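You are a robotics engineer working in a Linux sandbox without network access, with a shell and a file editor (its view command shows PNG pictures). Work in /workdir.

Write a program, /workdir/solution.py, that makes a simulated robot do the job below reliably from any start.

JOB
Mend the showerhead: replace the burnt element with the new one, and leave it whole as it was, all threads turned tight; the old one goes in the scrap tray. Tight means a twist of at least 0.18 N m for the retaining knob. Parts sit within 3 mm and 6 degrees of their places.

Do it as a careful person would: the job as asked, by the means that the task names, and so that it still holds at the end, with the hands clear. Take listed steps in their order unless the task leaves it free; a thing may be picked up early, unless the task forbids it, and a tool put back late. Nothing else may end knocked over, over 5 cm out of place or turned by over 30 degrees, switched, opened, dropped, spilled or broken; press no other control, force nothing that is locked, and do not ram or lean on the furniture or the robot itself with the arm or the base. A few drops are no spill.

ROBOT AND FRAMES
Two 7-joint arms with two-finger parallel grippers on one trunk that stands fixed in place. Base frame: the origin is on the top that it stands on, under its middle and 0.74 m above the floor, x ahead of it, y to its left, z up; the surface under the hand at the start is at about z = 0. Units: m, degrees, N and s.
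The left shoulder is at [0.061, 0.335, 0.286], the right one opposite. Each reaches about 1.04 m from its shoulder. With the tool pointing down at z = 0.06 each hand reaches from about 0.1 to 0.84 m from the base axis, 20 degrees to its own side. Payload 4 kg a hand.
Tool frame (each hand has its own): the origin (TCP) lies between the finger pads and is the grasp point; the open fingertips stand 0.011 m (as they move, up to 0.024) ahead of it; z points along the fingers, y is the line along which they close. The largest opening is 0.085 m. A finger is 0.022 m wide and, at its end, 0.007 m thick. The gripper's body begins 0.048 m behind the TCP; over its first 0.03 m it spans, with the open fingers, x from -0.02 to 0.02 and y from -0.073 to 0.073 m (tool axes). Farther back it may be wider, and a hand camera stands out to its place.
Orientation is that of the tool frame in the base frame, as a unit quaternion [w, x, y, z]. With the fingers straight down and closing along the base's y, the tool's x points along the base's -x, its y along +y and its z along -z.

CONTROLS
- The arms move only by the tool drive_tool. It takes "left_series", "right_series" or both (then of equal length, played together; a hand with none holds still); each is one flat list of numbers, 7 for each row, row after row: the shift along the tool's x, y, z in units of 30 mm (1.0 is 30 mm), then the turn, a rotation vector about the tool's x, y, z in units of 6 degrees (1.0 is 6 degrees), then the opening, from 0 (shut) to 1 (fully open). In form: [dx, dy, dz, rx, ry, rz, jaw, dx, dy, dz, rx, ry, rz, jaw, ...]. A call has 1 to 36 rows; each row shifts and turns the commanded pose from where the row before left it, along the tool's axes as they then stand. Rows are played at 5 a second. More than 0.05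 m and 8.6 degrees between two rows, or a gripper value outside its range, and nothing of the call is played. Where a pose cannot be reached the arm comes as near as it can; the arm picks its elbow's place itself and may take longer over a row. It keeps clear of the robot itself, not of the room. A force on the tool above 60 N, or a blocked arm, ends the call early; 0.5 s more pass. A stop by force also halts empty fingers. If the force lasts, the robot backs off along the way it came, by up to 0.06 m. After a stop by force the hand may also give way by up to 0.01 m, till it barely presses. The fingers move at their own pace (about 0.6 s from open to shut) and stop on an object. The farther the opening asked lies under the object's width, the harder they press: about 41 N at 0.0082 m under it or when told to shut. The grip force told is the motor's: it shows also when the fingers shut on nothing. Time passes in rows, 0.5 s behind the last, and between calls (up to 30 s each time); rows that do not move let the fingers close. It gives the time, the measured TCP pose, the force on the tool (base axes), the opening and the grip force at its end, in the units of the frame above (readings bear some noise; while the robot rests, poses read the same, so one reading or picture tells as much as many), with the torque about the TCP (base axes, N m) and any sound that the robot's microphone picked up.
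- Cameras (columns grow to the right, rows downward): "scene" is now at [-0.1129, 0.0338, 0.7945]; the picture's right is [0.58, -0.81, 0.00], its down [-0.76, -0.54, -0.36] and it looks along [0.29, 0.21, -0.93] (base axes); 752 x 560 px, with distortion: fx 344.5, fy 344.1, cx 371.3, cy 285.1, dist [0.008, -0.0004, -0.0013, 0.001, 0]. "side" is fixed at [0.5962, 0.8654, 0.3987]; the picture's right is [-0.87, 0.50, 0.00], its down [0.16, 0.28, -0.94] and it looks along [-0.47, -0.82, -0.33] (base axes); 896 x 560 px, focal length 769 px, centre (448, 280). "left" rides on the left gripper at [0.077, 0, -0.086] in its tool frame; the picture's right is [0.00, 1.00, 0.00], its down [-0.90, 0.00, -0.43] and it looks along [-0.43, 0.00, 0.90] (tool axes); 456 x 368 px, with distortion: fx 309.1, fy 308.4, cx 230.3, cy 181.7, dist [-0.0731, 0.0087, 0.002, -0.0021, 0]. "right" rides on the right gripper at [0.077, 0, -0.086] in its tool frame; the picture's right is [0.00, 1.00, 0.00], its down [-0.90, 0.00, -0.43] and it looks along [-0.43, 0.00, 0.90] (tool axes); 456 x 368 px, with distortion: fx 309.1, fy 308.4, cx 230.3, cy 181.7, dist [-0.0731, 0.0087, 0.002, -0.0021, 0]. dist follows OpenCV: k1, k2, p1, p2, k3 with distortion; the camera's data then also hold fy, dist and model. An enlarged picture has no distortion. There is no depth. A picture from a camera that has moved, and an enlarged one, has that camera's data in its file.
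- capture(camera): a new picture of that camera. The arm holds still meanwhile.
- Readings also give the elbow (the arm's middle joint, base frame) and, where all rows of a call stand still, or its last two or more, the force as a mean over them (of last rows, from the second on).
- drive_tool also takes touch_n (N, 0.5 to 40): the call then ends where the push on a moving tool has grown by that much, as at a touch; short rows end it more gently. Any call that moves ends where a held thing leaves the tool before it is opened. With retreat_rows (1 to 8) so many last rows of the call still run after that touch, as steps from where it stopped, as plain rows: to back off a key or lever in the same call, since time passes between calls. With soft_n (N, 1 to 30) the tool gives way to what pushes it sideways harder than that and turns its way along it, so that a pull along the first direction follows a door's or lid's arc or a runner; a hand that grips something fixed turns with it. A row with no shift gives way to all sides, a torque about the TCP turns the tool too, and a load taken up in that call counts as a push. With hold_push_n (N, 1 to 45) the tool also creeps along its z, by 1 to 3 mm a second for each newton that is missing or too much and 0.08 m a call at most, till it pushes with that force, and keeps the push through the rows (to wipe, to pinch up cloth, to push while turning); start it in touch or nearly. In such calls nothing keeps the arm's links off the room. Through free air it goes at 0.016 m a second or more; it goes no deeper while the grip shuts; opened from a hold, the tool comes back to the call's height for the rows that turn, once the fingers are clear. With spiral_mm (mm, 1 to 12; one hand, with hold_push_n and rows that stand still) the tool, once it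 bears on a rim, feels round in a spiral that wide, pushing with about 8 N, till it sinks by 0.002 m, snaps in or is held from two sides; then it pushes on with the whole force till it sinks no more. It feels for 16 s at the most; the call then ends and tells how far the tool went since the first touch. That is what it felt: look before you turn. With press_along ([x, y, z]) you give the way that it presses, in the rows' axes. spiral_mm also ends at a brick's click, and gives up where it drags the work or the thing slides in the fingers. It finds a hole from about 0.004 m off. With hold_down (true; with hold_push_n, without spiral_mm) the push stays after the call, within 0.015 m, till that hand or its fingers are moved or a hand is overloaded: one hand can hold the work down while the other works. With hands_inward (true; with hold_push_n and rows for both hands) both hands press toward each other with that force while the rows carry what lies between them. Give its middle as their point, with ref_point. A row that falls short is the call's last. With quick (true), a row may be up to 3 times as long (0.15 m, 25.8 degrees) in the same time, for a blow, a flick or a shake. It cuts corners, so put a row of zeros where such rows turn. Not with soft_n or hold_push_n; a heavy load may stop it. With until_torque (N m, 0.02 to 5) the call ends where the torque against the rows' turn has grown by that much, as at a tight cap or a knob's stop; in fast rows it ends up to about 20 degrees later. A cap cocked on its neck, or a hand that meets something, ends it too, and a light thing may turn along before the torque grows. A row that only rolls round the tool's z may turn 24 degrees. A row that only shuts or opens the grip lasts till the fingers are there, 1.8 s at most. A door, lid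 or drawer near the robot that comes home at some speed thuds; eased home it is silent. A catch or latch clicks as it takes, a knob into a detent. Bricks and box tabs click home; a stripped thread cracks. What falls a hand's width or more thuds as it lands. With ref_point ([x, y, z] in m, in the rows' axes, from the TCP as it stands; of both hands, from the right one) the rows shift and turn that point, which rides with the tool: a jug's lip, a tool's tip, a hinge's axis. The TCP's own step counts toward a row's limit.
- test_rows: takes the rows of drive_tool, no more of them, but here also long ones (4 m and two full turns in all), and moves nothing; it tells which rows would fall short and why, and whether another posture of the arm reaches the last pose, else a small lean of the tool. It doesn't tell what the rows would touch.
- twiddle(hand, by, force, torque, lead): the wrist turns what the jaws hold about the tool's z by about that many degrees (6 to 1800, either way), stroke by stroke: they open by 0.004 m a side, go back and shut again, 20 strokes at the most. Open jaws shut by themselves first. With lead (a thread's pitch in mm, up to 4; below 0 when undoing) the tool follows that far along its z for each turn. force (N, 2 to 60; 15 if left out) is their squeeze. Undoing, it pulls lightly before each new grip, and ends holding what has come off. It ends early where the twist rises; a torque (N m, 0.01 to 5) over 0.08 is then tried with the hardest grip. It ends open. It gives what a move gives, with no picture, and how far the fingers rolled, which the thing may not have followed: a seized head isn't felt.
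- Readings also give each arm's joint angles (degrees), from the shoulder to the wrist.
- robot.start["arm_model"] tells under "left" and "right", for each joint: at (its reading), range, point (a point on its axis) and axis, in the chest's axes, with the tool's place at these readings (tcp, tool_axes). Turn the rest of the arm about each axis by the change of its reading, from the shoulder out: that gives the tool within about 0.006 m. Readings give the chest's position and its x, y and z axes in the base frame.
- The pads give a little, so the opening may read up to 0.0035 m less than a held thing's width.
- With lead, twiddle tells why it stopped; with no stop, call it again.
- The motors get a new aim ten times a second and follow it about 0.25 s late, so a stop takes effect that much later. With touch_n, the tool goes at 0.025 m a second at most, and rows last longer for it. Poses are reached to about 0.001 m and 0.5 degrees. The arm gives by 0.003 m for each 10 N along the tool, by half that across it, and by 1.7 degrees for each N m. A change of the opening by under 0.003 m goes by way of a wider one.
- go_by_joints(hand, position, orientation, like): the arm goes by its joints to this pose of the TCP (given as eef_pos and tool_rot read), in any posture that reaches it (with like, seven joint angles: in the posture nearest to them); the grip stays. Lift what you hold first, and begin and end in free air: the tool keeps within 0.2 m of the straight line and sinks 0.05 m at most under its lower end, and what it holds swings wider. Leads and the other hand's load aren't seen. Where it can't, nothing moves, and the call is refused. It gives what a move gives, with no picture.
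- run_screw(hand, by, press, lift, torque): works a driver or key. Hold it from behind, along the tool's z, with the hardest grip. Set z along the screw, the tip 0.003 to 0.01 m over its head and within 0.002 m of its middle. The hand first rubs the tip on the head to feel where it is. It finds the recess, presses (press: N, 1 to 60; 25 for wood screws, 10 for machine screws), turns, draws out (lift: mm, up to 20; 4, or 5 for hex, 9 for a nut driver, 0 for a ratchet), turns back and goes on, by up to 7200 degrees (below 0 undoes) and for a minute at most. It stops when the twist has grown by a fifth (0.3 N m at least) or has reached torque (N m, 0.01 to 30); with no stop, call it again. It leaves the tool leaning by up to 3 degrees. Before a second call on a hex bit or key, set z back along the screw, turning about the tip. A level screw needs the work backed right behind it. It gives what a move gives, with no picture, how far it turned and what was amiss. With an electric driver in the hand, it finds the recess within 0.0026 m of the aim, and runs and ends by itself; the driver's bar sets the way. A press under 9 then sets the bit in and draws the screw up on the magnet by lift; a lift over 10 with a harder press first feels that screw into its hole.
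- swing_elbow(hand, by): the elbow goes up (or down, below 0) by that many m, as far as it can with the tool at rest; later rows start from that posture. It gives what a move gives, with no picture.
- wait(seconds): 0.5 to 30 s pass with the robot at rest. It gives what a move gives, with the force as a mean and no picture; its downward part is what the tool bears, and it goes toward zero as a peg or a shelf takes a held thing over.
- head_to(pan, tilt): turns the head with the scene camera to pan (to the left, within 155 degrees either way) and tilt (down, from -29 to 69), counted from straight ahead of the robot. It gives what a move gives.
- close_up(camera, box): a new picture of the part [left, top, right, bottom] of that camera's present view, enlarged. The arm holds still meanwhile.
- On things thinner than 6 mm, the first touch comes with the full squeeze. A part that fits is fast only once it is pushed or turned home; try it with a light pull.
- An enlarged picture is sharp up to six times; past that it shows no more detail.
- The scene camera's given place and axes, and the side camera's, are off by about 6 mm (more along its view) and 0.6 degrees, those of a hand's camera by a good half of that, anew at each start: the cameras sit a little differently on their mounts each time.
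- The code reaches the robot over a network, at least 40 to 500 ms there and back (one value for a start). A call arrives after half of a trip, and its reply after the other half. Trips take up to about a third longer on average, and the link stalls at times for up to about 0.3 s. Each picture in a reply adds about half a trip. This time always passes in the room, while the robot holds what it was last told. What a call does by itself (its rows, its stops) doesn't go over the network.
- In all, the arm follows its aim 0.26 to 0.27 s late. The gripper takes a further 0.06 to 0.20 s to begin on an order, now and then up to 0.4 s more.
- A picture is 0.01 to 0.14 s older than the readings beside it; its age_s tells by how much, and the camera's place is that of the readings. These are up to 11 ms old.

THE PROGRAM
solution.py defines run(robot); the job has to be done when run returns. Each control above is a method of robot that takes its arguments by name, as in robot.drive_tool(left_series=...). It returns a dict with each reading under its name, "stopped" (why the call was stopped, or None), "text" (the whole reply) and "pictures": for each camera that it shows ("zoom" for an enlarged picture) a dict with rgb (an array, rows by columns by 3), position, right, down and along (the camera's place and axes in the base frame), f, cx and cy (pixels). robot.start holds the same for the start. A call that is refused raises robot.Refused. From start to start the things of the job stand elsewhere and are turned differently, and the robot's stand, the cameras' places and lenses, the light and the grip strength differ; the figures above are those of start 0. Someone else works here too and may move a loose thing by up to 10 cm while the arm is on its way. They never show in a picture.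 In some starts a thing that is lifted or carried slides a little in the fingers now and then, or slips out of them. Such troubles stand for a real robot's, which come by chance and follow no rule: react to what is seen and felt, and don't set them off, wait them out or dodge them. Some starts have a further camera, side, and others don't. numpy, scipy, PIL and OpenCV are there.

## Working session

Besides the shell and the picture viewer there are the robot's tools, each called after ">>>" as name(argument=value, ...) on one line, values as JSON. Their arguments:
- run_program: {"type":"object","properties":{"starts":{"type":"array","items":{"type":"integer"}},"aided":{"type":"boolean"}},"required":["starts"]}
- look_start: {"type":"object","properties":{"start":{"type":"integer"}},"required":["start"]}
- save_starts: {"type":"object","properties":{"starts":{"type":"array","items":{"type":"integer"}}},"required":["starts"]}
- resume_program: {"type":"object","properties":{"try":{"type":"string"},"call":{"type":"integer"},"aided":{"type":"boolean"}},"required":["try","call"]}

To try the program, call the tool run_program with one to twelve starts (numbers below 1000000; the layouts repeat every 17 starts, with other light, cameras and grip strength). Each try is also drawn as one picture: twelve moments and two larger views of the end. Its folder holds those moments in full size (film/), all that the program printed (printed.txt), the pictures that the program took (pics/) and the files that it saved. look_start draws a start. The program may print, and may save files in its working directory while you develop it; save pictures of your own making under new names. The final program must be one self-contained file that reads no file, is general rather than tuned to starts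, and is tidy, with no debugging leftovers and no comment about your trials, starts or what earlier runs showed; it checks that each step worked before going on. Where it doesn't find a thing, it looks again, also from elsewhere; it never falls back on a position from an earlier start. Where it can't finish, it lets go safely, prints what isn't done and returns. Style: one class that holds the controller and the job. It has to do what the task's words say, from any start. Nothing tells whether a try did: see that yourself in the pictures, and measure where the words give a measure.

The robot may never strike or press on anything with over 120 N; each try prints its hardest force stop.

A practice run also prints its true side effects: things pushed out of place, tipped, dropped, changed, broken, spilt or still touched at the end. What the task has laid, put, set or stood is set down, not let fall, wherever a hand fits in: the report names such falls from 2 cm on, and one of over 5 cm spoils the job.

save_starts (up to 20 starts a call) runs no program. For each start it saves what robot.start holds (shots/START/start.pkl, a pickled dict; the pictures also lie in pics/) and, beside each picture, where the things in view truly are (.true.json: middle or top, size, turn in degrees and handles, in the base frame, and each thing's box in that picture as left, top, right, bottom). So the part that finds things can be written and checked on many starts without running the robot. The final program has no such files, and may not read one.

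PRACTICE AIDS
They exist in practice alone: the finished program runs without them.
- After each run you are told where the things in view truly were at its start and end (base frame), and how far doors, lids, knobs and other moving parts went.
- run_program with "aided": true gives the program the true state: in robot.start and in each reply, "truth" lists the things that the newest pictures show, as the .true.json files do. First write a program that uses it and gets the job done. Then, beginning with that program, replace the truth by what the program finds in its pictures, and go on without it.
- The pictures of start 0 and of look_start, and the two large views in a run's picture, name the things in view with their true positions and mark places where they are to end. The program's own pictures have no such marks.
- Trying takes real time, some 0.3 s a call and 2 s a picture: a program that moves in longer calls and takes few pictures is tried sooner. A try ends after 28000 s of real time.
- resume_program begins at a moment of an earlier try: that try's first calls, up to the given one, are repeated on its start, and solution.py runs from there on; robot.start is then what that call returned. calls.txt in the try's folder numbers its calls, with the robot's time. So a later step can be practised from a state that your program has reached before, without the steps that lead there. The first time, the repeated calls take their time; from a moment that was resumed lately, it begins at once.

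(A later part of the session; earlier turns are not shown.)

```bash
cd /workdir && cat src/a_head.py src/b_arm.py
```

```text
"""Mend the showerhead: swap its burnt element for the new one and build it up again.

One hand (the worker) takes the parts off the rod, sets them on free places of the
table and puts them back. The other hand (the holder) steadies the showerhead by its
pipe while the knob is turned and while the burnt element is pulled.

A pose is [x, y, z, yaw, tilt]: the TCP, the turn about the vertical (180 puts the
hand's camera on the side away from the robot; it is never wrapped) and the lean about
the line along which the fingers close. Lengths are in m, angles in degrees.
"""
import itertools
from functools import partial
from types import SimpleNamespace

import cv2
import numpy as np
from scipy import ndimage, optimize
from scipy.spatial.distance import cdist

HANDS = ("left", "right")
OTHER = {"left": "right", "right": "left"}
SIDE = {"left": 1.0, "right": -1.0}
UP = np.array([0.0, 0.0, 1.0])
FULL_OPENING = 0.085
MAX_ROWS = 36
TRAVEL_HEIGHT = 0.15          # fingertips and loads pass over the showerhead at this height
HOVER_HEIGHT = 0.20           # the TCP waits and looks over the rod at this height
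ELBOW_CHOICES = (0.0, 0.10, -0.10, 0.20)      # how far the elbow may be put to the outer side
GRASP_TILTS = (0.0, 15.0, -15.0, 30.0, -30.0, 40.0, -40.0)
TRAY_TILTS = (0.0, 10.0, -10.0, 20.0, -20.0)
MOST_TILT = 10.0              # a part that leans more in the fingers is set down and taken anew
FINGER_ROOM = 0.015           # how much wider than a part the fingers open
TRIES = 5                     # for each step of the job
TIP_AHEAD = 0.0235            # from the TCP to the fingertips

# Balls (x, y, z, radius) that cover a hand, in its tool frame, and the camera post.
HAND_BALLS = np.array([
    [0, 0.023, 0.008, 0.015], [0, -0.023, 0.008, 0.015],
    [0, 0.034, -0.024, 0.022], [0, -0.034, -0.024, 0.022],
    [0, 0.040, -0.058, 0.026], [0, -0.040, -0.058, 0.026],
    [0, 0, -0.088, 0.042], [0, 0, -0.130, 0.044], [-0.034, 0, -0.102, 0.030],
    [0.050, 0, -0.112, 0.022], [0.085, 0, -0.097, 0.027],
    [0.052, 0.024, -0.160, 0.026], [0.052, -0.024, -0.160, 0.026],
    [0, 0, -0.180, 0.046], [0, 0, -0.240, 0.046]])
POST_BALLS = np.array(
    [[0, 0, 0.025, 0.055], [0.030, 0, 0.080, 0.042], [-0.030, 0, 0.080, 0.042]]
    + [[-0.26 * (z - 0.09), 0, z, 0.032] for z in np.arange(0.13, 0.80, 0.05)])

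# Poses (x, y, z, turn, tilt) from which the left hand looks at the table; the right one mirrors them.
SURVEYS = (
    ((0.40, 0.36, 0.38, 0.0, 12.0), (0.38, 0.11, 0.38, 0.0, 15.0), (0.25, 0.12, 0.38, 0.0, 12.0)),
    ((0.30, 0.62, 0.36, 70.0, 10.0), (0.33, 0.40, 0.36, -30.0, 0.0), (0.30, 0.20, 0.36, 30.0, 0.0),
     (0.22, 0.00, 0.36, -50.0, 10.0), (0.14, 0.10, 0.36, -80.0, 0.0)))

# The map of the table: its corner, cell size and cells, and the heights that it tells apart.
MAP_CORNER = np.array([-0.10, -0.60])
MAP_CELL = 0.005
MAP_SHAPE = (170, 260)
MAP_LEVELS = np.array([0.012, 0.025, 0.04, 0.055, 0.07, 0.09, 0.11, 0.135, 0.16, 0.19, 0.225, 0.27])
OPEN_LEVELS = np.array([0.0, 0.012, 0.025, 0.04, 0.055])
CLUTTER_HEIGHT = 0.07
TRAY_HEIGHT = 0.024
TRAY_FLOOR = 0.004
LEAFLET_FROM = 0.36
LEAFLET_SLOPE = 1.4
LEAFLET_HEIGHT = 0.27

# The showerhead's pipe and thread.
PIPE_HEIGHT = 0.022
PIPE_END = 0.127
PIPE_GRIP = (0.085, 0.030)    # the holder's TCP: distance from the rod, height
PIPE_APPROACH = 0.13
PIPE_WIDTH = 0.024
PIPE_OPENING = 0.051
HOLDER_WAY = 0.28              # this far from the rod, the holder is low over the table
ROD_TOP = 0.128
THREAD_START = 0.1235         # the height of the knob's foot where the thread takes
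SEAT_TOLERANCE = 0.003
PITCH = 0.00125
MOST_TURNS = 11.0
ROLL_STEP = 12.0
THREAD_TURN = 32.0            # the thread takes within this turn
THREAD_SEARCHES = ((0.0016, 5), (0.003, 8))      # radius and number of the places tried round the rod's middle
SEATING_TORQUE = 0.22
LAST_TURN = 30.0
TIGHT_TORQUE = 0.20

# The parts. radius, height: outline; seat: height of the foot on the showerhead;
# grip: TCP above the foot; width: between the pads.
PARTS = {
    "knob": SimpleNamespace(radius=0.016, height=0.018, seat=0.116, grip=0.027, width=0.032),
    "rose": SimpleNamespace(radius=0.055, height=0.050, seat=0.066, grip=0.063, width=0.032),
    "strainer": SimpleNamespace(radius=0.043, height=0.016, seat=0.082, grip=0.029, width=0.022),
    "chamber": SimpleNamespace(radius=0.024, height=0.052, seat=0.030, grip=0.058, width=0.048),
    "burnt element": SimpleNamespace(radius=0.016, height=0.044, seat=0.030, grip=0.054, width=0.032),
    "new element": SimpleNamespace(radius=0.016, height=0.044, seat=0.030, grip=0.054, width=0.032),
}

# Colours, counted from that of the table: the logs of red and of blue over green, their tolerance,
# and the least and the most of the log of green.
COLOURS = {
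    "table": (0.0, 0.0, 0.09, -0.65, 1.0), "nearly table": (0.0, 0.0, 0.16, -0.9, 1.0),
    "blue": (-0.24, 0.28, 0.22, -1.2, 1.0),
    "pale": (0.22, -0.12, 0.14, -0.45, 2.0), "grey": (0.17, -0.06, 0.11, -0.8, 0.6),
    "dark": (0.3, -0.12, 0.25, -3.0, -0.2),
    "red": (1.02, -0.2, 0.26, -2.0, 1.0), "yellow": (0.43, -1.25, 0.28, -2.0, 1.0)}
GOOD_FIT = 0.5                # for a thing at its expected place
SURE_FIT = 0.66               # for a thing found anywhere
CAMERA_DOUBT = [-0.012, -0.006, 0.0, 0.006, 0.012]      # how far off in height things may seem before calibration
HELD_LEANS = (0.0, -3.0, 3.0, -7.0, 7.0, -12.0, 12.0, -18.0, 18.0)      # the knob is too low to show a lean
TILT_DOUBT = 0.05             # a held part counts as tipped only if that fits this much better

# What the things look like. sections: (z, radius, z, radius) of the solid pieces, from the foot up;
# rings: (z, radius) of the edges; face: (z, inner and outer radius) of a top face of the given colour.
SHAPES = {
    "knob": SimpleNamespace(
        sections=[(0.0, 0.0158, 0.015, 0.0158)], rings=[(0.0, 0.0158), (0.015, 0.0158), (0.018, 0.0119)],
        face=(0.018, 0.002, 0.011), colour="blue"),
    "rose": SimpleNamespace(
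        sections=[(0.0, 0.055, 0.033, 0.0537), (0.038, 0.016, 0.050, 0.016)],
        rings=[(0.0, 0.055), (0.033, 0.0537), (0.050, 0.016), (0.050, 0.0048)],
        face=(0.038, 0.027, 0.043), colour="pale", dots=(0.038, np.array([0.023, 0.031, 0.039, 0.046]))),
    "strainer": SimpleNamespace(
        sections=[(0.0, 0.043, 0.004, 0.043), (0.004, 0.011, 0.016, 0.011)],
        rings=[(0.004, 0.043), (0.016, 0.011), (0.016, 0.0052)], face=(0.004, 0.016, 0.040), colour="grey"),
    "chamber": SimpleNamespace(
        sections=[(0.0, 0.024, 0.052, 0.024)], rings=[(0.0, 0.024), (0.052, 0.024), (0.052, 0.0058)],
        face=(0.052, 0.010, 0.020), colour="blue"),
    "burnt element": SimpleNamespace(
        sections=[(0.0, 0.016, 0.044, 0.016)], rings=[(0.0, 0.016), (0.044, 0.016), (0.044, 0.005)],
        face=(0.044, 0.008, 0.013), colour="dark"),
    "new element": SimpleNamespace(
        sections=[(0.0, 0.016, 0.005, 0.016), (0.005, 0.015, 0.030, 0.015), (0.030, 0.016, 0.044, 0.016)],
        rings=[(0.0, 0.016), (0.030, 0.016), (0.044, 0.016), (0.044, 0.005)],
        face=(0.044, 0.008, 0.013), colour="pale"),
    "body": SimpleNamespace(
        sections=[(0.0, 0.055, 0.030, 0.055), (0.030, 0.004, 0.1265, 0.004)],
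        rings=[(0.066, 0.055), (0.066, 0.050), (0.128, 0.003)], face=(0.066, 0.0515, 0.0535), colour="pale"),
    "pipe": SimpleNamespace(
        sections=[(0.055, 0.012, 0.099, 0.012), (0.099, 0.015, 0.115, 0.015)],
        rings=[(0.099, 0.015), (0.115, 0.015)]),
}


class Mender:
    """The controller of both arms and the job that they do."""

    def __init__(self, robot):
        self.robot = robot
        self.state = dict(robot.start)
        self.arms = {hand: self.read_arm_model(hand) for hand in HANDS}
        self.aim, self.sent = {}, {}
        for hand in HANDS:
            self.adopt_reading(hand, near_yaw=0.0)
        self.jaw = {hand: 1.0 for hand in HANDS}
        self.held = {hand: None for hand in HANDS}
        self.lenses = {hand: self.read_lens(hand) for hand in HANDS}
        self.mount = {}               # correction of each calibrated hand camera
        self.table_colour = {}
        self.ground = np.zeros(MAP_SHAPE)
        self.open_at = np.zeros((len(OPEN_LEVELS), *MAP_SHAPE), bool)
        self.covered, self.in_tray = np.zeros((2, *MAP_SHAPE), bool)
        self.loose = {}               # where the parts stand that are off the showerhead
        self.lost = None              # the hand, name and last place of a part that has left the fingers
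        self.stack = ["burnt element", "chamber", "strainer", "rose", "knob"]
        self.parked_yaw = {}
        self.rod = self.pipe = self.tray = None
        self.worker = self.rod_yaw = None
        self.hold = None              # the plan by which the pipe is being held

    # ------------------------------------------------------------------ geometry

    @staticmethod
    def turn(vector):
        """The rotation matrix of a rotation vector (radians)."""
        return cv2.Rodrigues(np.asarray(vector, float))[0]

    @staticmethod
    def turn_vector(matrix):
        return cv2.Rodrigues(np.ascontiguousarray(matrix))[0].ravel()

    @staticmethod
    def heading(angle):
        return np.array([np.cos(np.radians(angle)), np.sin(np.radians(angle))])

    @staticmethod
    def bearing(vector):
        return np.degrees(np.arctan2(vector[1], vector[0]))

    @staticmethod
    def wrap(angle):
        return (angle + 180.0) % 360.0 - 180.0

    def tool_axes(self, pose):
        yaw, tilt = np.radians(pose[3:])
        return self.turn([0, 0, yaw]) @ np.diag([-1.0, 1.0, -1.0]) @ self.turn([0, tilt, 0])

    @staticmethod
    def raised(pose, height):
        return np.array([pose[0], pose[1], height, pose[3], pose[4]])

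    @staticmethod
    def line(start, end, step=0.045, turn=8.0):
        """The poses of the rows that lead from start to end."""
        change = np.asarray(end, float) - start
        count = max(np.linalg.norm(change[:3]) / step, np.hypot(*change[3:]) / turn)
        count = int(np.ceil(count - 1e-6))
        return [start + change * (k + 1) / count for k in range(count)]

    # ----------------------------------------------------------------- arm model

    def read_arm_model(self, hand):
        model = self.robot.start["arm_model"][hand]
        chest = np.array(self.robot.start["chest position"])
        axes = np.array(model["axis"])
        points = np.array(model["point"]) + chest
        return SimpleNamespace(
            at=np.radians(model["at"]), range=np.radians(model["range"]), points=points,
            axes=axes / np.linalg.norm(axes, axis=1, keepdims=True), base=points[0, :2],
            tcp=np.array(model["tcp"]) + chest, tool=np.array(model["tool_axes"]).T)

    def joints(self, hand):
        return np.radians(self.state[hand + "_joint angles"])

    def chain(self, hand, joints):
        """Points and axes of the joints, the TCP and the tool's axes."""
        arm = self.arms[hand]
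        rotation, shift = np.eye(3), np.zeros(3)
        points, axes = np.empty((7, 3)), np.empty((7, 3))
        for k in range(7):
            points[k] = rotation @ arm.points[k] + shift
            axes[k] = rotation @ arm.axes[k]
            step = self.turn(axes[k] * (joints[k] - arm.at[k]))
            rotation, shift = step @ rotation, step @ (shift - points[k]) + points[k]
        return points, axes, rotation @ arm.tcp + shift, rotation @ arm.tool

    @staticmethod
    def outward(hand, points):
        """The level direction from the line of shoulder and wrist to the outer side of an arm."""
        side = SIDE[hand] * np.cross(UP, points[5] - points[1])
        return side / np.linalg.norm(side)

    def elbow_offset(self, hand, joints):
        points = self.chain(hand, joints)[0]
        return self.outward(hand, points) @ (points[3] - points[1])

    def solve(self, hand, joints, pose, elbow_out=None):
        """The joints at a pose, reached with the least motion, as the arm does it; else None.

        With elbow_out, the elbow is put that far to the outer side of the arm.
        """
        wanted = self.tool_axes(pose)
        for _ in range(5 if elbow_out is None else 25):
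            points, axes, tcp, tool = self.chain(hand, joints)
            error = np.r_[pose[:3] - tcp, self.turn_vector(wanted @ tool.T)]
            jacobian = np.vstack([np.cross(axes, tcp - points).T, axes.T])
            if elbow_out is not None:
                outward = self.outward(hand, points)
                error = np.r_[error, elbow_out - outward @ (points[3] - points[1])]
                lever = np.cross(axes, points[3] - points) @ outward * (np.arange(7) < 3)
                jacobian = np.vstack([jacobian, lever])
            if np.abs(error).max() < 1e-3:
                low, high = self.arms[hand].range.T
                margin = np.radians([4, 4, 4, 2, 4, 4, 6])
                bent = joints[3] > np.radians(18)
                return joints if bent and np.all((joints > low + margin) & (joints < high - margin)) else None
            damped = jacobian @ jacobian.T + 1e-5 * np.eye(len(error))
            joints = joints + np.clip(jacobian.T @ np.linalg.solve(damped, error), -0.3, 0.3)
        return None

    def trace(self, hand, joints, poses):
        """The joints at each of the poses, or None if one of them is out of reach."""
        postures = []
        for pose in poses:
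            joints = self.solve(hand, joints, pose)
            if joints is None:
                return None
            postures.append(joints)
        return postures

    def rest_pose(self, hand):
        return np.array([0.34, 0.56 * SIDE[hand], 0.30, 180.0 + 40.0 * SIDE[hand], 0.0])

    def facing_out(self, hand, place):
        """The yaw at which the wrist is in the middle of its range."""
        return 180.0 + self.bearing(np.asarray(place[:2]) - self.arms[hand].base)

    def posture(self, hand, pose, elbow_out=0.0):
        """The joints at a pose with the elbow up, or that far to the outer side; else None."""
        yaw = self.facing_out(hand, pose)
        joints = np.radians([SIDE[hand] * (180.0 - yaw), 25.0, 0.0, 95.0, 0.0, 60.0, SIDE[hand] * (yaw - pose[3])])
        for out in np.linspace(0.0, elbow_out, 1 + int(np.ceil(abs(elbow_out) / 0.05))):
            joints = None if joints is None else self.solve(hand, joints, pose, out)
        return joints

    def balls(self, hand, joints):
        """Balls that cover an arm: its column (4), upper arm (7), forearm (6), hand and load (1)."""
        points, _, tcp, tool = self.chain(hand, joints)
        column = [[*points[0, :2], z, 0.05] for z in (0.04, 0.10, 0.16, 0.22)]
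        upper = np.c_[np.linspace(points[1], points[3], 7), [0.068, 0.062, 0.055, 0.048, 0.048, 0.055, 0.062]]
        fore = np.c_[np.linspace(points[3], points[5], 7)[1:], [0.05, 0.045, 0.042, 0.042, 0.048, 0.055]]
        tool_balls = np.c_[tcp + HAND_BALLS[:, :3] @ tool.T, HAND_BALLS[:, 3]]
        load = [*(tcp + 0.02 * tool[:, 2]), PARTS[self.held[hand].name].radius if self.held[hand] else 0.0]
        return np.vstack([column, upper, fore, tool_balls, load])

    @staticmethod
    def gap(first, second):
        return (cdist(first[:, :3], second[:, :3]) - first[:, 3:] - second[:, 3]).min()

    def robot_gap(self, balls, other):
        """How far an arm keeps from its own column, the camera post and the other arm."""
        return min(self.gap(balls[16:], balls[:8]), self.gap(balls[4:], POST_BALLS), self.gap(balls[4:], other))

    # ------------------------------------------------------------ map of the table

    @staticmethod
    def map_points():
        cells = np.stack(np.indices(MAP_SHAPE), axis=-1)
        return MAP_CORNER + MAP_CELL * cells

    @staticmethod
    def map_cells(points):
        cells = np.rint((np.asarray(points)[..., :2] - MAP_CORNER) / MAP_CELL).astype(int)
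        cells = np.clip(cells, 0, np.array(MAP_SHAPE) - 1)
        return cells[..., 0], cells[..., 1]

    @staticmethod
    def depth(cells):
        """For each of these cells, the distance from their edge."""
        return ndimage.distance_transform_edt(cells) * MAP_CELL

    def showerhead_distance(self, length=PIPE_END):
        """For each cell, the distance from the rod and from a line of this length along the pipe."""
        offset = self.map_points() - self.rod
        along = np.clip(offset @ self.heading(self.pipe), 0.0, length)
        from_pipe = np.linalg.norm(offset - along[..., None] * self.heading(self.pipe), axis=-1)
        return np.linalg.norm(offset, axis=-1), from_pipe

    def heights(self, without=()):
        """How high things stand on the table, apart from those named."""
        heights = self.ground.copy()
        if "clutter" in without:
            heights[(heights <= CLUTTER_HEIGHT) & ~self.in_tray] = 0.0
        if self.rod is not None and "showerhead" not in without:
            from_rod, from_pipe = self.showerhead_distance()
            for inside, height in ((from_pipe < 0.016, 0.04), (from_rod < 0.057, 0.11), (from_rod < 0.018, 0.135)):
                heights[inside] = np.maximum(heights[inside], height)
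        for name, place in self.loose.items():
            if name not in without:
                inside = np.linalg.norm(self.map_points() - place[:2], axis=-1) < PARTS[name].radius + 0.002
                heights[inside] = np.maximum(heights[inside], PARTS[name].height)
        return heights

    def room(self, without=()):
        """For each level and cell, the distance to the nearest thing that reaches up to that level."""
        heights = self.heights(without)
        below = np.r_[0.0, MAP_LEVELS[:-1]]
        fields = [cv2.distanceTransform((heights <= level).astype(np.uint8), cv2.DIST_L2, 5) for level in below]
        return np.minimum(np.array(fields), 1000.0) * MAP_CELL

    def room_gap(self, room, balls):
        rows, columns = self.map_cells(balls)
        above = np.maximum(balls[:, 2] - MAP_LEVELS[:, None], 0.0)
        return (np.hypot(room[:, rows, columns], above) - balls[:, 3]).min()

    # -------------------------------------------------------------------- motion

    def call(self, control, **arguments):
        reply = getattr(self.robot, control)(**arguments)
        self.state.update(reply)
        return reply

    def measured(self, hand):
        """The TCP and the tool's axes as they read."""
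        w, *vector = self.state[hand + "_tool_rot"]
        length = np.linalg.norm(vector)
        axes = self.turn(np.array(vector) * 2.0 * np.arctan2(length, w) / max(length, 1e-9))
        return np.array(self.state[hand + "_eef_pos"]), axes

    def adopt_reading(self, hand, near_yaw):
        tcp, axes = self.measured(hand)
        yaw = near_yaw + self.wrap(self.bearing(axes[:, 1]) - 90.0 - near_yaw)
        tilt = np.degrees(np.arctan2(axes[2, 0], -axes[2, 2]))
        self.aim[hand] = np.r_[tcp, yaw, tilt]
        self.sent[hand] = (tcp, axes)

    def series(self, hand, poses, jaws):
        """The rows for drive_tool that lead through the poses."""
        tcp, axes = self.sent[hand]
        rows = []
        for pose, jaw in zip(poses, jaws):
            next_axes = self.tool_axes(pose)
            turn = np.degrees(self.turn_vector(axes.T @ next_axes))
            rows += [*(axes.T @ (pose[:3] - tcp) / 0.03), *(turn / 6.0), jaw]
            tcp, axes = pose[:3], next_axes
        return [round(float(value), 6) for value in rows]

    def drive(self, hand, poses, jaws=None, **options):
        """Play the poses. Tell whether a touch or torque that was asked for ended them early."""
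        jaws = [self.jaw[hand]] * len(poses) if jaws is None else jaws
        for first in range(0, len(poses), MAX_ROWS):
            some, some_jaws = poses[first:first + MAX_ROWS], jaws[first:first + MAX_ROWS]
            start = self.aim[hand]
            reply = self.call("drive_tool", **{hand + "_series": self.series(hand, some, some_jaws)}, **options)
            self.jaw[hand] = some_jaws[-1]
            short = "out of reach" in reply["text"]
            if not reply["stopped"] and not short:
                self.aim[hand] = np.array(some[-1])
                self.sent[hand] = (self.aim[hand][:3].copy(), self.tool_axes(some[-1]))
                continue
            asked = not short and "asked" in reply["stopped"]
            if asked and "touch_n" in options and self.adopt_touch(hand, start, some[-1]):
                return True
            joints_turn = [self.wrap(pose[3] - self.bearing(self.measured(hand)[1][:, 1]) + 90.0) for pose in some]
            self.adopt_reading(hand, near_yaw=some[int(np.argmin(np.abs(joints_turn)))][3])
            if not asked:
                raise RuntimeError(f"the {hand} arm was stopped: {reply['stopped'] or 'out of reach'}")
            return True
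        return False

    def adopt_touch(self, hand, start, end):
        """After a touch, the commanded pose lies on the line of the rows, as far as the tool got."""
        length = np.linalg.norm(end[:3] - start[:3])
        if length < 1e-4:
            return False
        share = (self.measured(hand)[0] - start[:3]) @ (end[:3] - start[:3]) / length ** 2
        self.aim[hand] = start + (end - start) * share
        self.sent[hand] = (self.aim[hand][:3].copy(), self.tool_axes(self.aim[hand]))
        return True

    def move(self, hand, pose, step=0.045, still=0, **options):
        return self.drive(hand, self.line(self.aim[hand], pose, step) + [np.array(pose)] * still, **options)

    def move_to_height(self, hand, height, step=0.045, still=0, **options):
        return self.move(hand, self.raised(self.aim[hand], height), step, still, **options)

    def set_jaw(self, hand, opening):
        self.drive(hand, [self.aim[hand]] * 2, [min(opening / FULL_OPENING, 1.0)] * 2)
        return self.state[hand + "_width"]

    def mean_force(self, hand):
        return np.array(self.state.get(hand + "_mean force") or self.state[hand + "_force"])

    def go_by_joints(self, hand, pose, joints):
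        yaw, tilt = np.radians(pose[3:]) / 2.0 + [0.0, np.pi / 2.0]
        orientation = [np.cos(yaw) * np.cos(tilt), -np.sin(yaw) * np.sin(tilt),
                       np.cos(yaw) * np.sin(tilt), np.sin(yaw) * np.cos(tilt)]
        try:
            reply = self.call("go_by_joints", hand=hand, position=pose[:3].tolist(),
                              orientation=[float(value) for value in orientation], like=np.degrees(joints).tolist())
        except self.robot.Refused:
            return False
        self.adopt_reading(hand, near_yaw=pose[3])
        if reply["stopped"] or np.linalg.norm(self.aim[hand][:3] - pose[:3]) > 0.01:
            raise RuntimeError(f"the {hand} arm was stopped on its way: {reply['stopped']}")
        self.aim[hand] = np.array(pose)
        self.sent[hand] = (pose[:3].copy(), self.tool_axes(pose))
        return True
```

```bash
cd /workdir && cat src/c_plan.py
```

```text
    # ------------------------------------------------------------------ planning

    def other_arm(self, hand):
        return self.balls(OTHER[hand], self.joints(OTHER[hand]))

    def travel_height(self, hand):
        held = self.held[hand]
        return TRAVEL_HEIGHT + (PARTS[held.name].grip + 0.005 if held else TIP_AHEAD)

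    def is_clear(self, hand, postures, other, room=None):
        covers = [self.balls(hand, posture) for posture in postures]
        return (all(self.robot_gap(balls, other) > 0.003 for balls in covers)
                and (room is None or all(self.room_gap(room, balls[11:-1]) > 0.003 for balls in covers)))

    def route(self, hand, goal, onward):
        """The poses of a way up, over the table and down to the goal from which the hand can go onward; else None."""
        start, base, top = self.aim[hand], self.arms[hand].base, self.travel_height(hand)
        room, other = self.room(), self.other_arm(hand)
        above_start, above_goal = self.raised(start, max(start[2], top)), self.raised(goal, max(goal[2], top))
        if np.linalg.norm(goal[:2] - start[:2]) < 0.02 and np.abs(goal[3:] - start[3:]).max() < 1.0:
            above_start, above_goal = (self.raised(pose, max(start[2], goal[2])) for pose in (start, goal))
            room = None
        middle = (above_start + above_goal) / 2.0
        wide = np.r_[base + 0.38 * self.heading(self.bearing(middle[:2] - base)), middle[2:]]
        for detour in ([], [wide], [middle + [0.08, 0.0, 0.04, 0.0, 0.0]]):
            corners = [above_start, *detour, above_goal]
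            rise, sink = self.line(start, above_start), self.line(above_goal, goal)
            level = sum((self.line(a, b) for a, b in zip(corners, corners[1:])), [])
            if level:
                rise, level = rise + rise[-1:], level + (level[-1:] if sink else [])
            poses = rise + level + sink
            postures = self.trace(hand, self.joints(hand), poses + self.line(goal, onward))
            if postures == [] or (
                    postures and abs(self.elbow_offset(hand, postures[-1])) < 0.17 and self.is_clear(hand, postures, other)
                    and self.is_clear(hand, postures[len(rise):len(rise) + len(level)], other, room)):
                return poses
        return None

    def travel_by_joints(self, hand, goal, onward, elbows):
        """Go to the goal from high above, with the elbow at the first of the given offsets that suits."""
        top = self.travel_height(hand) + 0.06
        above_goal, other = self.raised(goal, max(goal[2], top)), self.other_arm(hand)
        down = self.line(above_goal, goal)
        for elbow_out in elbows:
            joints = self.posture(hand, above_goal, elbow_out)
            postures = None if joints is None else self.trace(hand, joints, [above_goal] + down + self.line(goal, onward))
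            if postures and self.is_clear(hand, postures, other):
                self.move_to_height(hand, max(self.aim[hand][2], top))
                if self.go_by_joints(hand, above_goal, joints):
                    self.drive(hand, down + [goal])
                    return True
        return False

    def try_travel(self, hand, goal, onward):
        """Go to the goal, in a posture from which the hand can go on to the pose onward. Tell if there was a way."""
        poses = self.route(hand, goal, onward)
        if poses is None:
            return self.travel_by_joints(hand, goal, onward, ELBOW_CHOICES)
        self.drive(hand, poses + poses[-1:])
        return True

    def travel(self, hand, goal, onward=None):
        if not self.try_travel(hand, goal, goal if onward is None else onward):
            raise RuntimeError(f"the {hand} hand has no free way to {np.round(goal[:2], 2)}")

    def go_to_rest(self, hand):
        rest = self.rest_pose(hand)
        if np.linalg.norm(self.aim[hand] - rest) > 0.01 and not self.travel_by_joints(hand, rest, rest, [0.0]):
            self.travel(hand, rest)

    def best_pose(self, hand, choices, room):
        """Of pairs of a cost and a pose, the cheapest that the hand can get down to, with room to spare; else None."""
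        other = self.balls(OTHER[hand], self.posture(OTHER[hand], self.rest_pose(OTHER[hand])))
        fixed = np.vstack([other, POST_BALLS, self.balls(hand, self.joints(hand))[:5]])
        ranked = []
        for cost, pose in choices:
            axes = self.tool_axes(pose)
            balls = np.c_[pose[:3] + HAND_BALLS[:, :3] @ axes.T, HAND_BALLS[:, 3]]
            reach = np.linalg.norm(pose[:3] - 0.3095 * axes[:, 2] - self.arms[hand].points[1])
            gap = min(self.room_gap(room, balls), self.gap(balls, fixed) - 0.006)
            if 0.255 < reach < 0.72 and gap > 0.0 and (balls[2:, 2] - balls[2:, 3]).min() > 0.004:
                ranked.append((cost + 60.0 * max(0.025 - gap, 0.0), len(ranked), pose))
        for cost, _, pose in sorted(ranked)[:15]:
            high = self.raised(pose, max(pose[2], TRAVEL_HEIGHT + 0.07))
            for elbow_out in ELBOW_CHOICES:
                joints = self.posture(hand, high, elbow_out)
                postures = None if joints is None else self.trace(hand, joints, [high] + self.line(high, pose))
                if postures and self.is_clear(hand, postures, other):
                    return cost, pose
        return None

    def pose_choices(self, hand, place, height, like=None, tilts=(0.0,)):
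        """Poses over a place with their costs: best is a relaxed wrist, or a yaw like the given one."""
        middle = self.facing_out(hand, place)
        like = middle + 20.0 * SIDE[hand] if like is None else like
        return [(abs(yaw - like) / 90.0 + abs(tilt) / 15.0, np.array([*place[:2], height, yaw, tilt]))
                for yaw in like + 15.0 * np.arange(-24, 25) if abs(yaw - middle) < 168.0 for tilt in tilts]

    def over_rod(self, hand, like=None):
        """The pose in which a hand hovers over the rod and can go on down to the element; else None."""
        lowest = PARTS["burnt element"].seat + PARTS["burnt element"].grip
        found = self.best_pose(hand, self.pose_choices(hand, self.rod, lowest, like), self.room(["showerhead"]))
        return None if found is None else self.raised(found[1], HOVER_HEIGHT)

    def pipe_pose(self, lean, back=0.0):
        pose = np.array([*(self.rod + PIPE_GRIP[0] * self.heading(self.pipe)), PIPE_GRIP[1], self.pipe + 180.0, -lean])
        pose[:3] -= back * self.tool_axes(pose)[:, 2]
        return pose

    def roll_sweep(self, hand, joints, pose, room, other):
        """For each yaw that the worker can take over the rod: its balls as it hovers, at the knob and at the element."""
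        heights = [HOVER_HEIGHT] + [PARTS[name].seat + PARTS[name].grip for name in ("knob", "burnt element")]
        middle = self.facing_out(hand, pose)
        sweep = {}
        for way in (1, -1):
            turned = joints
            for steps in itertools.count(0 if way > 0 else 1):
                yaw = pose[3] + way * steps * ROLL_STEP
                postures = self.trace(hand, turned, [np.array([*self.rod, z, yaw, 0.0]) for z in heights])
                if postures is None or abs(yaw - middle) > 190.0:
                    break
                turned = postures[0]
                covers = [self.balls(hand, posture) for posture in postures]
                if self.robot_gap(covers[0], other) < 0.003:
                    break
                sweep[way * steps] = (yaw, covers, [self.room_gap(room, balls[17:-1]) for balls in covers])
        return [sweep[key] for key in sorted(sweep)]

    def plan_hold(self, worker, joints, pose):
        """How the other hand best holds the pipe while the worker, hovering in this posture, works at the rod."""
        holder = OTHER[worker]
        room, solid_room = self.room(["showerhead"]), self.room(["showerhead", "clutter"])
        resting = self.posture(holder, self.rest_pose(holder))
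        sweep = self.roll_sweep(worker, joints, pose, room, self.balls(holder, resting))
        if not sweep:
            return None
        yaws = np.array([yaw for yaw, _, _ in sweep])
        plans = []
        for elbow_out, lean in itertools.product((0.0, 0.10, 0.17, 0.22, 0.26), (36.0, 30.0, 25.0)):
            near = self.pipe_pose(lean, PIPE_APPROACH)
            high = self.raised(near, TRAVEL_HEIGHT + TIP_AHEAD + 0.06)
            entry = self.posture(holder, high, elbow_out)
            inward = None if entry is None else self.trace(
                holder, entry, self.line(high, near) + self.line(near, self.pipe_pose(lean)))
            if inward is None:
                continue
            way_in = [self.balls(holder, posture) for posture in [*np.linspace(resting, entry, 8), *inward]]
            if any(self.robot_gap(balls, POST_BALLS) < 0.003 or self.room_gap(solid_room, balls[11:-1]) < -0.012
                   for balls in way_in):
                continue
            table_gap = min(self.room_gap(room, balls[11:-1]) for balls in way_in)
            holding, way_in = way_in[-1], np.vstack(way_in)
            gaps = np.array([[min(self.robot_gap(balls, other), free + 0.01)
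                              for balls, other, free in zip(covers, (way_in, holding, holding), frees)]
                             for _, covers, frees in sweep])
            runs, count = ndimage.label(gaps[:, 1] > 0.008)
            for run in range(1, count + 1):
                inside = np.flatnonzero(runs == run)
                waiting = np.minimum(gaps[inside].min(axis=1), 0.03) - 2e-5 * np.abs(yaws[inside] - pose[3])
                wait = inside[np.argmax(waiting)]
                while len(inside) > 21 or (len(inside) > 13 and gaps[inside[[0, -1]], 1].min() < 0.016):
                    ends = inside[[0, -1]]
                    worth = np.minimum(gaps[ends, 1], 0.04) - 1e-5 * np.abs(yaws[ends] - yaws[wait]) + (ends == wait)
                    inside = inside[1:] if worth[0] < worth[1] else inside[:-1]
                stroke = yaws[inside[-1]] - yaws[inside[0]]
                if stroke >= 60.0 and waiting.max() > 0.004:
                    score = (min(stroke, 200.0) / 100.0 + 40.0 * waiting.max() + 60.0 * min(table_gap, 0.012)
                             + 20.0 * min(gaps[inside, 1].min(), 0.025) - 1.5 * elbow_out)
                    plans.append(SimpleNamespace(score=score, holder=holder, elbow_out=elbow_out, lean=lean,
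                                                 wait_yaw=yaws[wait], stroke=(yaws[inside[0]], yaws[inside[-1]])))
        return max(plans, key=lambda plan: plan.score, default=None)
```

```bash
cd /workdir && cat src/d_see.py
```

```text
    # ------------------------------------------------------------------ pictures

    def read_lens(self, hand):
        """Where a hand's camera sits in the tool frame, and the size of its pictures."""
        picture = self.robot.start["pictures"][hand]
        tcp, tool = self.measured(hand)
        return SimpleNamespace(
            origin=tool.T @ (np.array(picture["position"]) - tcp), focal=picture["f"],
            axes=tool.T @ np.c_[picture["right"], picture["down"], picture["along"]],
            centre=np.array([picture["cx"], picture["cy"]]), size=np.array(picture["rgb"].shape[1::-1], float))

    def make_view(self, hand, picture):
        """A picture without distortion, with the place that its camera has after calibration."""
        focal = np.array([picture["f"], picture.get("fy", picture["f"])], float)
        centre = np.array([picture["cx"], picture["cy"]], float)
        rgb = np.ascontiguousarray(picture["rgb"]).astype(np.float32)
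        if picture.get("dist") is not None:
            matrix = np.array([[focal[0], 0, centre[0]], [0, focal[1], centre[1]], [0, 0, 1]])
            maps = cv2.initUndistortRectifyMap(matrix, np.array(picture["dist"], float), None, matrix,
                                               rgb.shape[1::-1], cv2.CV_32FC1)
            rgb = cv2.remap(rgb, *maps, cv2.INTER_LINEAR, borderMode=cv2.BORDER_REPLICATE)
        log = np.log(cv2.GaussianBlur(rgb, (0, 0), 0.7) + 12.0)
        across, along = cv2.Sobel(log, -1, 1, 0) / 8.0, cv2.Sobel(log, -1, 0, 1) / 8.0
        tensor = np.dstack([(across ** 2 - along ** 2).sum(2), (2 * across * along).sum(2),
                            (across ** 2 + along ** 2).sum(2)])
        tensor = cv2.GaussianBlur(tensor, (0, 0), 1.0)
        view = SimpleNamespace(
            hand=hand, rgb=rgb, log=log, focal=focal, centre=centre, edges=tensor[..., :2] / (tensor[..., 2:] + 6e-4),
            given=(np.array(picture["position"], float), np.c_[picture["right"], picture["down"], picture["along"]]),
            tool=self.measured(hand), width=self.state[hand + "_width"])
        self.remount(view, self.mount.get(hand, np.zeros(6)))
        return view

    def remount(self, view, mount):
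        origin, axes = view.given
        view.origin, view.axes = origin + axes @ mount[:3], axes @ self.turn(mount[3:])

    def capture(self, hand):
        return self.make_view(hand, self.call("capture", camera=hand)["pictures"][hand])

    def close_up(self, hand, point, radius):
        """An enlarged picture of what lies within radius of a point, as far as the camera sees it."""
        lens = self.lenses[hand]
        tcp, tool = self.measured(hand)
        local = lens.axes.T @ (tool.T @ (point - tcp) - lens.origin)
        half = lens.size * np.clip(lens.focal * radius / local[2] / lens.size[1], 0.12, 0.5)
        middle = np.clip(lens.centre + lens.focal * local[:2] / local[2], half, lens.size - half)
        box = [int(round(value)) for value in (*(middle - half), *(middle + half))]
        return self.make_view(hand, self.call("close_up", camera=hand, box=box)["pictures"]["zoom"])

    @staticmethod
    def project(view, points):
        local = (points - view.origin) @ view.axes
        return view.centre + view.focal * local[..., :2] / np.maximum(local[..., 2:], 1e-3)

    @staticmethod
    def on_plane(view, pixels, point, normal=UP):
        rays = np.c_[(pixels - view.centre) / view.focal, np.ones(len(pixels))] @ view.axes.T
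        return view.origin + rays * (((point - view.origin) @ normal) / (rays @ normal))[:, None]

    @staticmethod
    def sample(image, pixels):
        """The image at the pixels (any leading axes), zero outside it."""
        flat = pixels.reshape(-1, 2).astype(np.float32)
        grid = np.resize(flat, (len(flat) // 1024 + 1, 1024, 2))
        values = cv2.remap(image, grid, None, cv2.INTER_LINEAR, borderValue=0)
        return values.reshape(-1, *image.shape[2:])[:len(flat)].reshape(*pixels.shape[:-1], *image.shape[2:])

    @staticmethod
    def in_picture(view, pixels):
        return np.all((pixels > 2.0) & (pixels < np.array(view.rgb.shape[1::-1]) - 3.0), axis=-1)

    # -------------------------------------------------------- outlines of things

    @staticmethod
    def across(axis):
        first = np.cross(axis, [0.0, 1.0, 0.0] if abs(axis[1]) < 0.9 else [1.0, 0.0, 0.0])
        first /= np.linalg.norm(first)
        return first, np.cross(axis, first)

    @staticmethod
    def solids(name, foot, axis=UP):
        """The cylinders (foot, axis, length, radius) of a thing, which hide what lies behind them."""
        return [(foot + low * axis, axis, high - low, min(r_low, r_high))
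                for low, r_low, high, r_high in SHAPES[name].sections]

    @staticmethod
    def fingers(view):
        tcp, tool = view.tool
        return [(tcp + tool @ [x, side * (view.width / 2 + y), z], tool[:, 2], TIP_AHEAD - z - short, radius)
                for side in (1, -1)
                for x, y, z, short, radius in ((0.0065, 0.004, -0.02, 0.0, 0.006), (-0.0065, 0.004, -0.02, 0.0, 0.006),
                                               (0.0, 0.005, -0.02, 0.0, 0.006), (0.0, 0.016, -0.07, 0.02, 0.016))]

    def visible(self, view, points, solids):
        shown = self.in_picture(view, self.project(view, points))
        rays = view.origin - points
        for foot, axis, length, radius in solids:
            height, rise = (points - foot) @ axis, rays @ axis + 1e-9
            offset, drift = points - foot - np.outer(height, axis), rays - np.outer(rise, axis)
            a, b = (drift ** 2).sum(1) + 1e-12, (offset * drift).sum(1)
            root = np.sqrt(np.maximum(b ** 2 - a * ((offset ** 2).sum(1) - (radius - 0.0004) ** 2), 0.0))
            ends = np.sort([(0.0004 - height) / rise, (length - 0.0004 - height) / rise], axis=0)
            enter = np.maximum(np.maximum((-b - root) / a, ends[0]), 0.0)
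            shown &= enter >= np.minimum((-b + root) / a, ends[1])
        return shown

    def outline(self, view, name, foot, axis, hiders=(), sides=True):
        """Points on the edges of a thing that the camera sees, and the ways that the edges run there."""
        first, second = self.across(axis)
        points, ways = [], []
        for height, radius in SHAPES[name].rings:
            angles = np.linspace(0.0, 2.0 * np.pi, int(14 + 900 * radius), endpoint=False)[:, None]
            points.append(foot + height * axis + radius * (np.cos(angles) * first + np.sin(angles) * second))
            ways.append(np.cos(angles) * second - np.sin(angles) * first)
        eye = view.origin - foot
        distance = np.hypot(eye @ first, eye @ second)
        for low, r_low, high, r_high in SHAPES[name].sections if sides else []:
            if high - low > 0.014 and distance > 1.3 * r_low:
                shares = np.linspace(0.15, 0.85, int((high - low) / 0.005))[:, None]
                for side in (1, -1):
                    angle = np.arctan2(eye @ second, eye @ first) + side * np.arccos(r_low / distance)
                    out = np.cos(angle) * first + np.sin(angle) * second
                    way = (high - low) * axis + (r_high - r_low) * out
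                    points.append(foot + low * axis + r_low * out + shares * way)
                    ways.append(np.tile(way / np.linalg.norm(way), (len(shares), 1)))
        points, ways = np.vstack(points), np.vstack(ways)
        shown = self.visible(view, points, [*self.solids(name, foot, axis), *self.fingers(view), *hiders])
        return points[shown], ways[shown]

    def edge_normals(self, view, points, ways):
        pixels = self.project(view, points)
        tangent = self.project(view, points + 1e-4 * ways) - pixels
        tangent /= np.linalg.norm(tangent, axis=-1, keepdims=True) + 1e-12
        return pixels, tangent[..., ::-1] * [1.0, -1.0]

    def edge_support(self, view, points, ways):
        """For each point, how well an edge of the picture runs along its way: 1 at best, 0 by chance."""
        pixels, normals = self.edge_normals(view, points, ways)
        doubled = np.stack([normals[..., 0] ** 2 - normals[..., 1] ** 2, 2.0 * normals.prod(-1)], axis=-1)
        return (self.sample(view.edges, pixels) * doubled).sum(-1)

    def edge_matches(self, view, points, ways, reach):
        """For outline points, the pixels of the nearest clear edge within reach (m), across the outline."""
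        pixels, normals = self.edge_normals(view, points, ways)
        reach = max(reach * view.focal[0] / np.linalg.norm(points.mean(0) - view.origin), 1.6)
        steps = np.arange(-np.ceil(reach) - 1.0, np.ceil(reach) + 1.1, 0.5)
        profile = self.sample(view.rgb, pixels[:, None] + steps[:, None] * normals[:, None])
        slope = ndimage.gaussian_filter1d(profile, 1.5, axis=1, order=1, mode="nearest")
        slope = np.linalg.norm(slope, axis=2) / (profile.mean((1, 2))[:, None] + 12.0)
        peak = (slope[:, 1:-1] >= slope[:, :-2]) & (slope[:, 1:-1] > slope[:, 2:])
        liking = peak * np.sqrt(slope[:, 1:-1]) * np.exp(-0.5 * (steps[1:-1] / reach) ** 2)
        best, rows = liking.argmax(1) + 1, np.arange(len(points))
        before, here, after = (slope[rows, best + k] for k in (-1, 0, 1))
        offset = steps[best] + 0.25 * (after - before) / np.maximum(2.0 * here - before - after, 1e-6)
        found = (liking.max(1) > 0.0) & (here > 0.008)
        weights = np.minimum(here / 0.04, 1.0)
        return points[found], normals[found], (pixels + offset[:, None] * normals)[found], weights[found]

    def dot_matches(self, view, name, foot, axis, hiders, reach):
        """The same for the spray holes of the rose, each against the ring that it belongs to."""
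        height, radii = SHAPES[name].dots
        middle = foot + height * axis
        size = 0.0012 * view.focal[0] / np.linalg.norm(middle - view.origin)
        grey = view.rgb.mean(2)
        near, far = (cv2.GaussianBlur(grey, (0, 0), k * size) for k in (0.7, 2.0))
        dark = (far - near) / (far + 12.0)
        peaks = (dark == ndimage.maximum_filter(dark, int(4 * size) | 1)) & (dark > 0.05)
        v, u = np.array(np.nonzero(peaks[1:-1, 1:-1])) + 1
        pixels = np.c_[u, v].astype(float)
        for k, (before, after) in enumerate(((dark[v, u - 1], dark[v, u + 1]), (dark[v - 1, u], dark[v + 1, u]))):
            pixels[:, k] += 0.5 * (after - before) / np.maximum(2.0 * dark[v, u] - before - after, 1e-6)
        out = self.on_plane(view, pixels, middle, axis) - middle
        distance = np.linalg.norm(out, axis=1, keepdims=True)
        ring = radii[np.abs(distance - radii).argmin(1)][:, None]
        points = middle + out * ring / distance
        keep = (np.abs(distance - ring)[:, 0] < reach + 0.0004) & self.visible(
            view, points, [*self.solids(name, foot, axis), *self.fingers(view), *hiders])
        normals = self.edge_normals(view, points, np.cross(axis, out / distance))[1]
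        return points[keep], normals[keep], pixels[keep], np.full(keep.sum(), 3.0)

    def matches(self, view, name, foot, axis, hiders, reach):
        points, ways = self.outline(view, name, foot, axis, hiders)
        if len(points) < 12:
            return None
        found = [self.edge_matches(view, points, ways, reach)]
        if hasattr(SHAPES[name], "dots"):
            found.append(self.dot_matches(view, name, foot, axis, hiders, reach))
        return [np.concatenate(column) for column in zip(*found)]

    def fit(self, view, name, foot, axis, freedom, hiders=()):
        """Move a thing's outline onto the picture's edges.

        The rows of freedom are the shifts and turns about the foot (six numbers) that are to be expected.
        Gives the foot, the axis, the share of the outline that was met and the number of its points in view.
        """
        freedom = np.array(freedom, float)
        total = np.zeros(len(freedom))
        for reach in (0.002, 0.0015, 0.001, 0.0006, 0.0005):
            found = self.matches(view, name, foot, axis, hiders, reach)
            if found is None or len(found[0]) < 10:
                return SimpleNamespace(foot=foot, axis=axis, score=0.0, points=0)
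            points, normals, targets, weights = found
            pixels = self.project(view, points)
            error = ((targets - pixels) * normals).sum(1)
            jacobian = np.array([((self.project(view, points + 0.01 * (row[:3] + np.cross(row[3:], points - foot)))
                                   - pixels) * normals).sum(1) / 0.01 for row in freedom]).T
            spread = max(0.35 * reach * view.focal[0] / np.linalg.norm(foot - view.origin), 0.5)
            step = np.zeros(len(freedom))
            for _ in range(5):
                trust = weights / (1.0 + ((error - jacobian @ step) / spread) ** 2) ** 2
                step = np.linalg.solve(jacobian.T @ (jacobian * trust[:, None]) + np.eye(len(step)),
                                       jacobian.T @ (trust * error) - total)
            total += step
            foot, axis = foot + step @ freedom[:, :3], self.turn(step @ freedom[:, 3:]) @ axis
        points, ways = self.outline(view, name, foot, axis, hiders)
        score = self.edge_support(view, points, ways).mean() if len(points) else 0.0
        return SimpleNamespace(foot=foot, axis=axis, score=score, points=len(points))

    def search(self, view, name, foot, axis, shifts, hiders=()):
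        """The shift of a thing at which its outline agrees best with the picture, and that agreement."""
        points, ways = self.outline(view, name, foot, axis, hiders)
        if len(points) < 12:
            return shifts[0], 0.0
        scores = self.edge_support(view, points + shifts[:, None], ways).mean(1)
        return shifts[scores.argmax()], scores.max()

    @staticmethod
    def grid(reach, step, first=(1.0, 0.0, 0.0), second=(0.0, 1.0, 0.0)):
        marks = np.arange(-reach, reach + step / 2, step)
        return np.array([a * np.array(first) + b * np.array(second) for a in marks for b in marks])

    def fit_standing(self, view, name, foot, reach, hiders, rises):
        """Find an upright thing within reach of a place, or of those that lie this much higher on the line of sight."""
        sight = foot + SHAPES[name].face[0] * UP - view.origin
        shifts = self.grid(reach, max(1.6 * np.linalg.norm(sight) / view.focal[0], reach / 30.0))
        freedom = np.eye(3, 6) * [[0.01], [0.01], [0.003 if len(rises) > 1 else 0.0003]]
        starts = [foot + rise * sight / sight[2] for rise in rises]
        return max((self.fit(view, name, start + self.search(view, name, start, UP, shifts, hiders)[0], UP, freedom, hiders)
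                    for start in starts), key=self.merit)

    @staticmethod
    def merit(found):
        return found.score * found.points / (found.points + 20.0)
```

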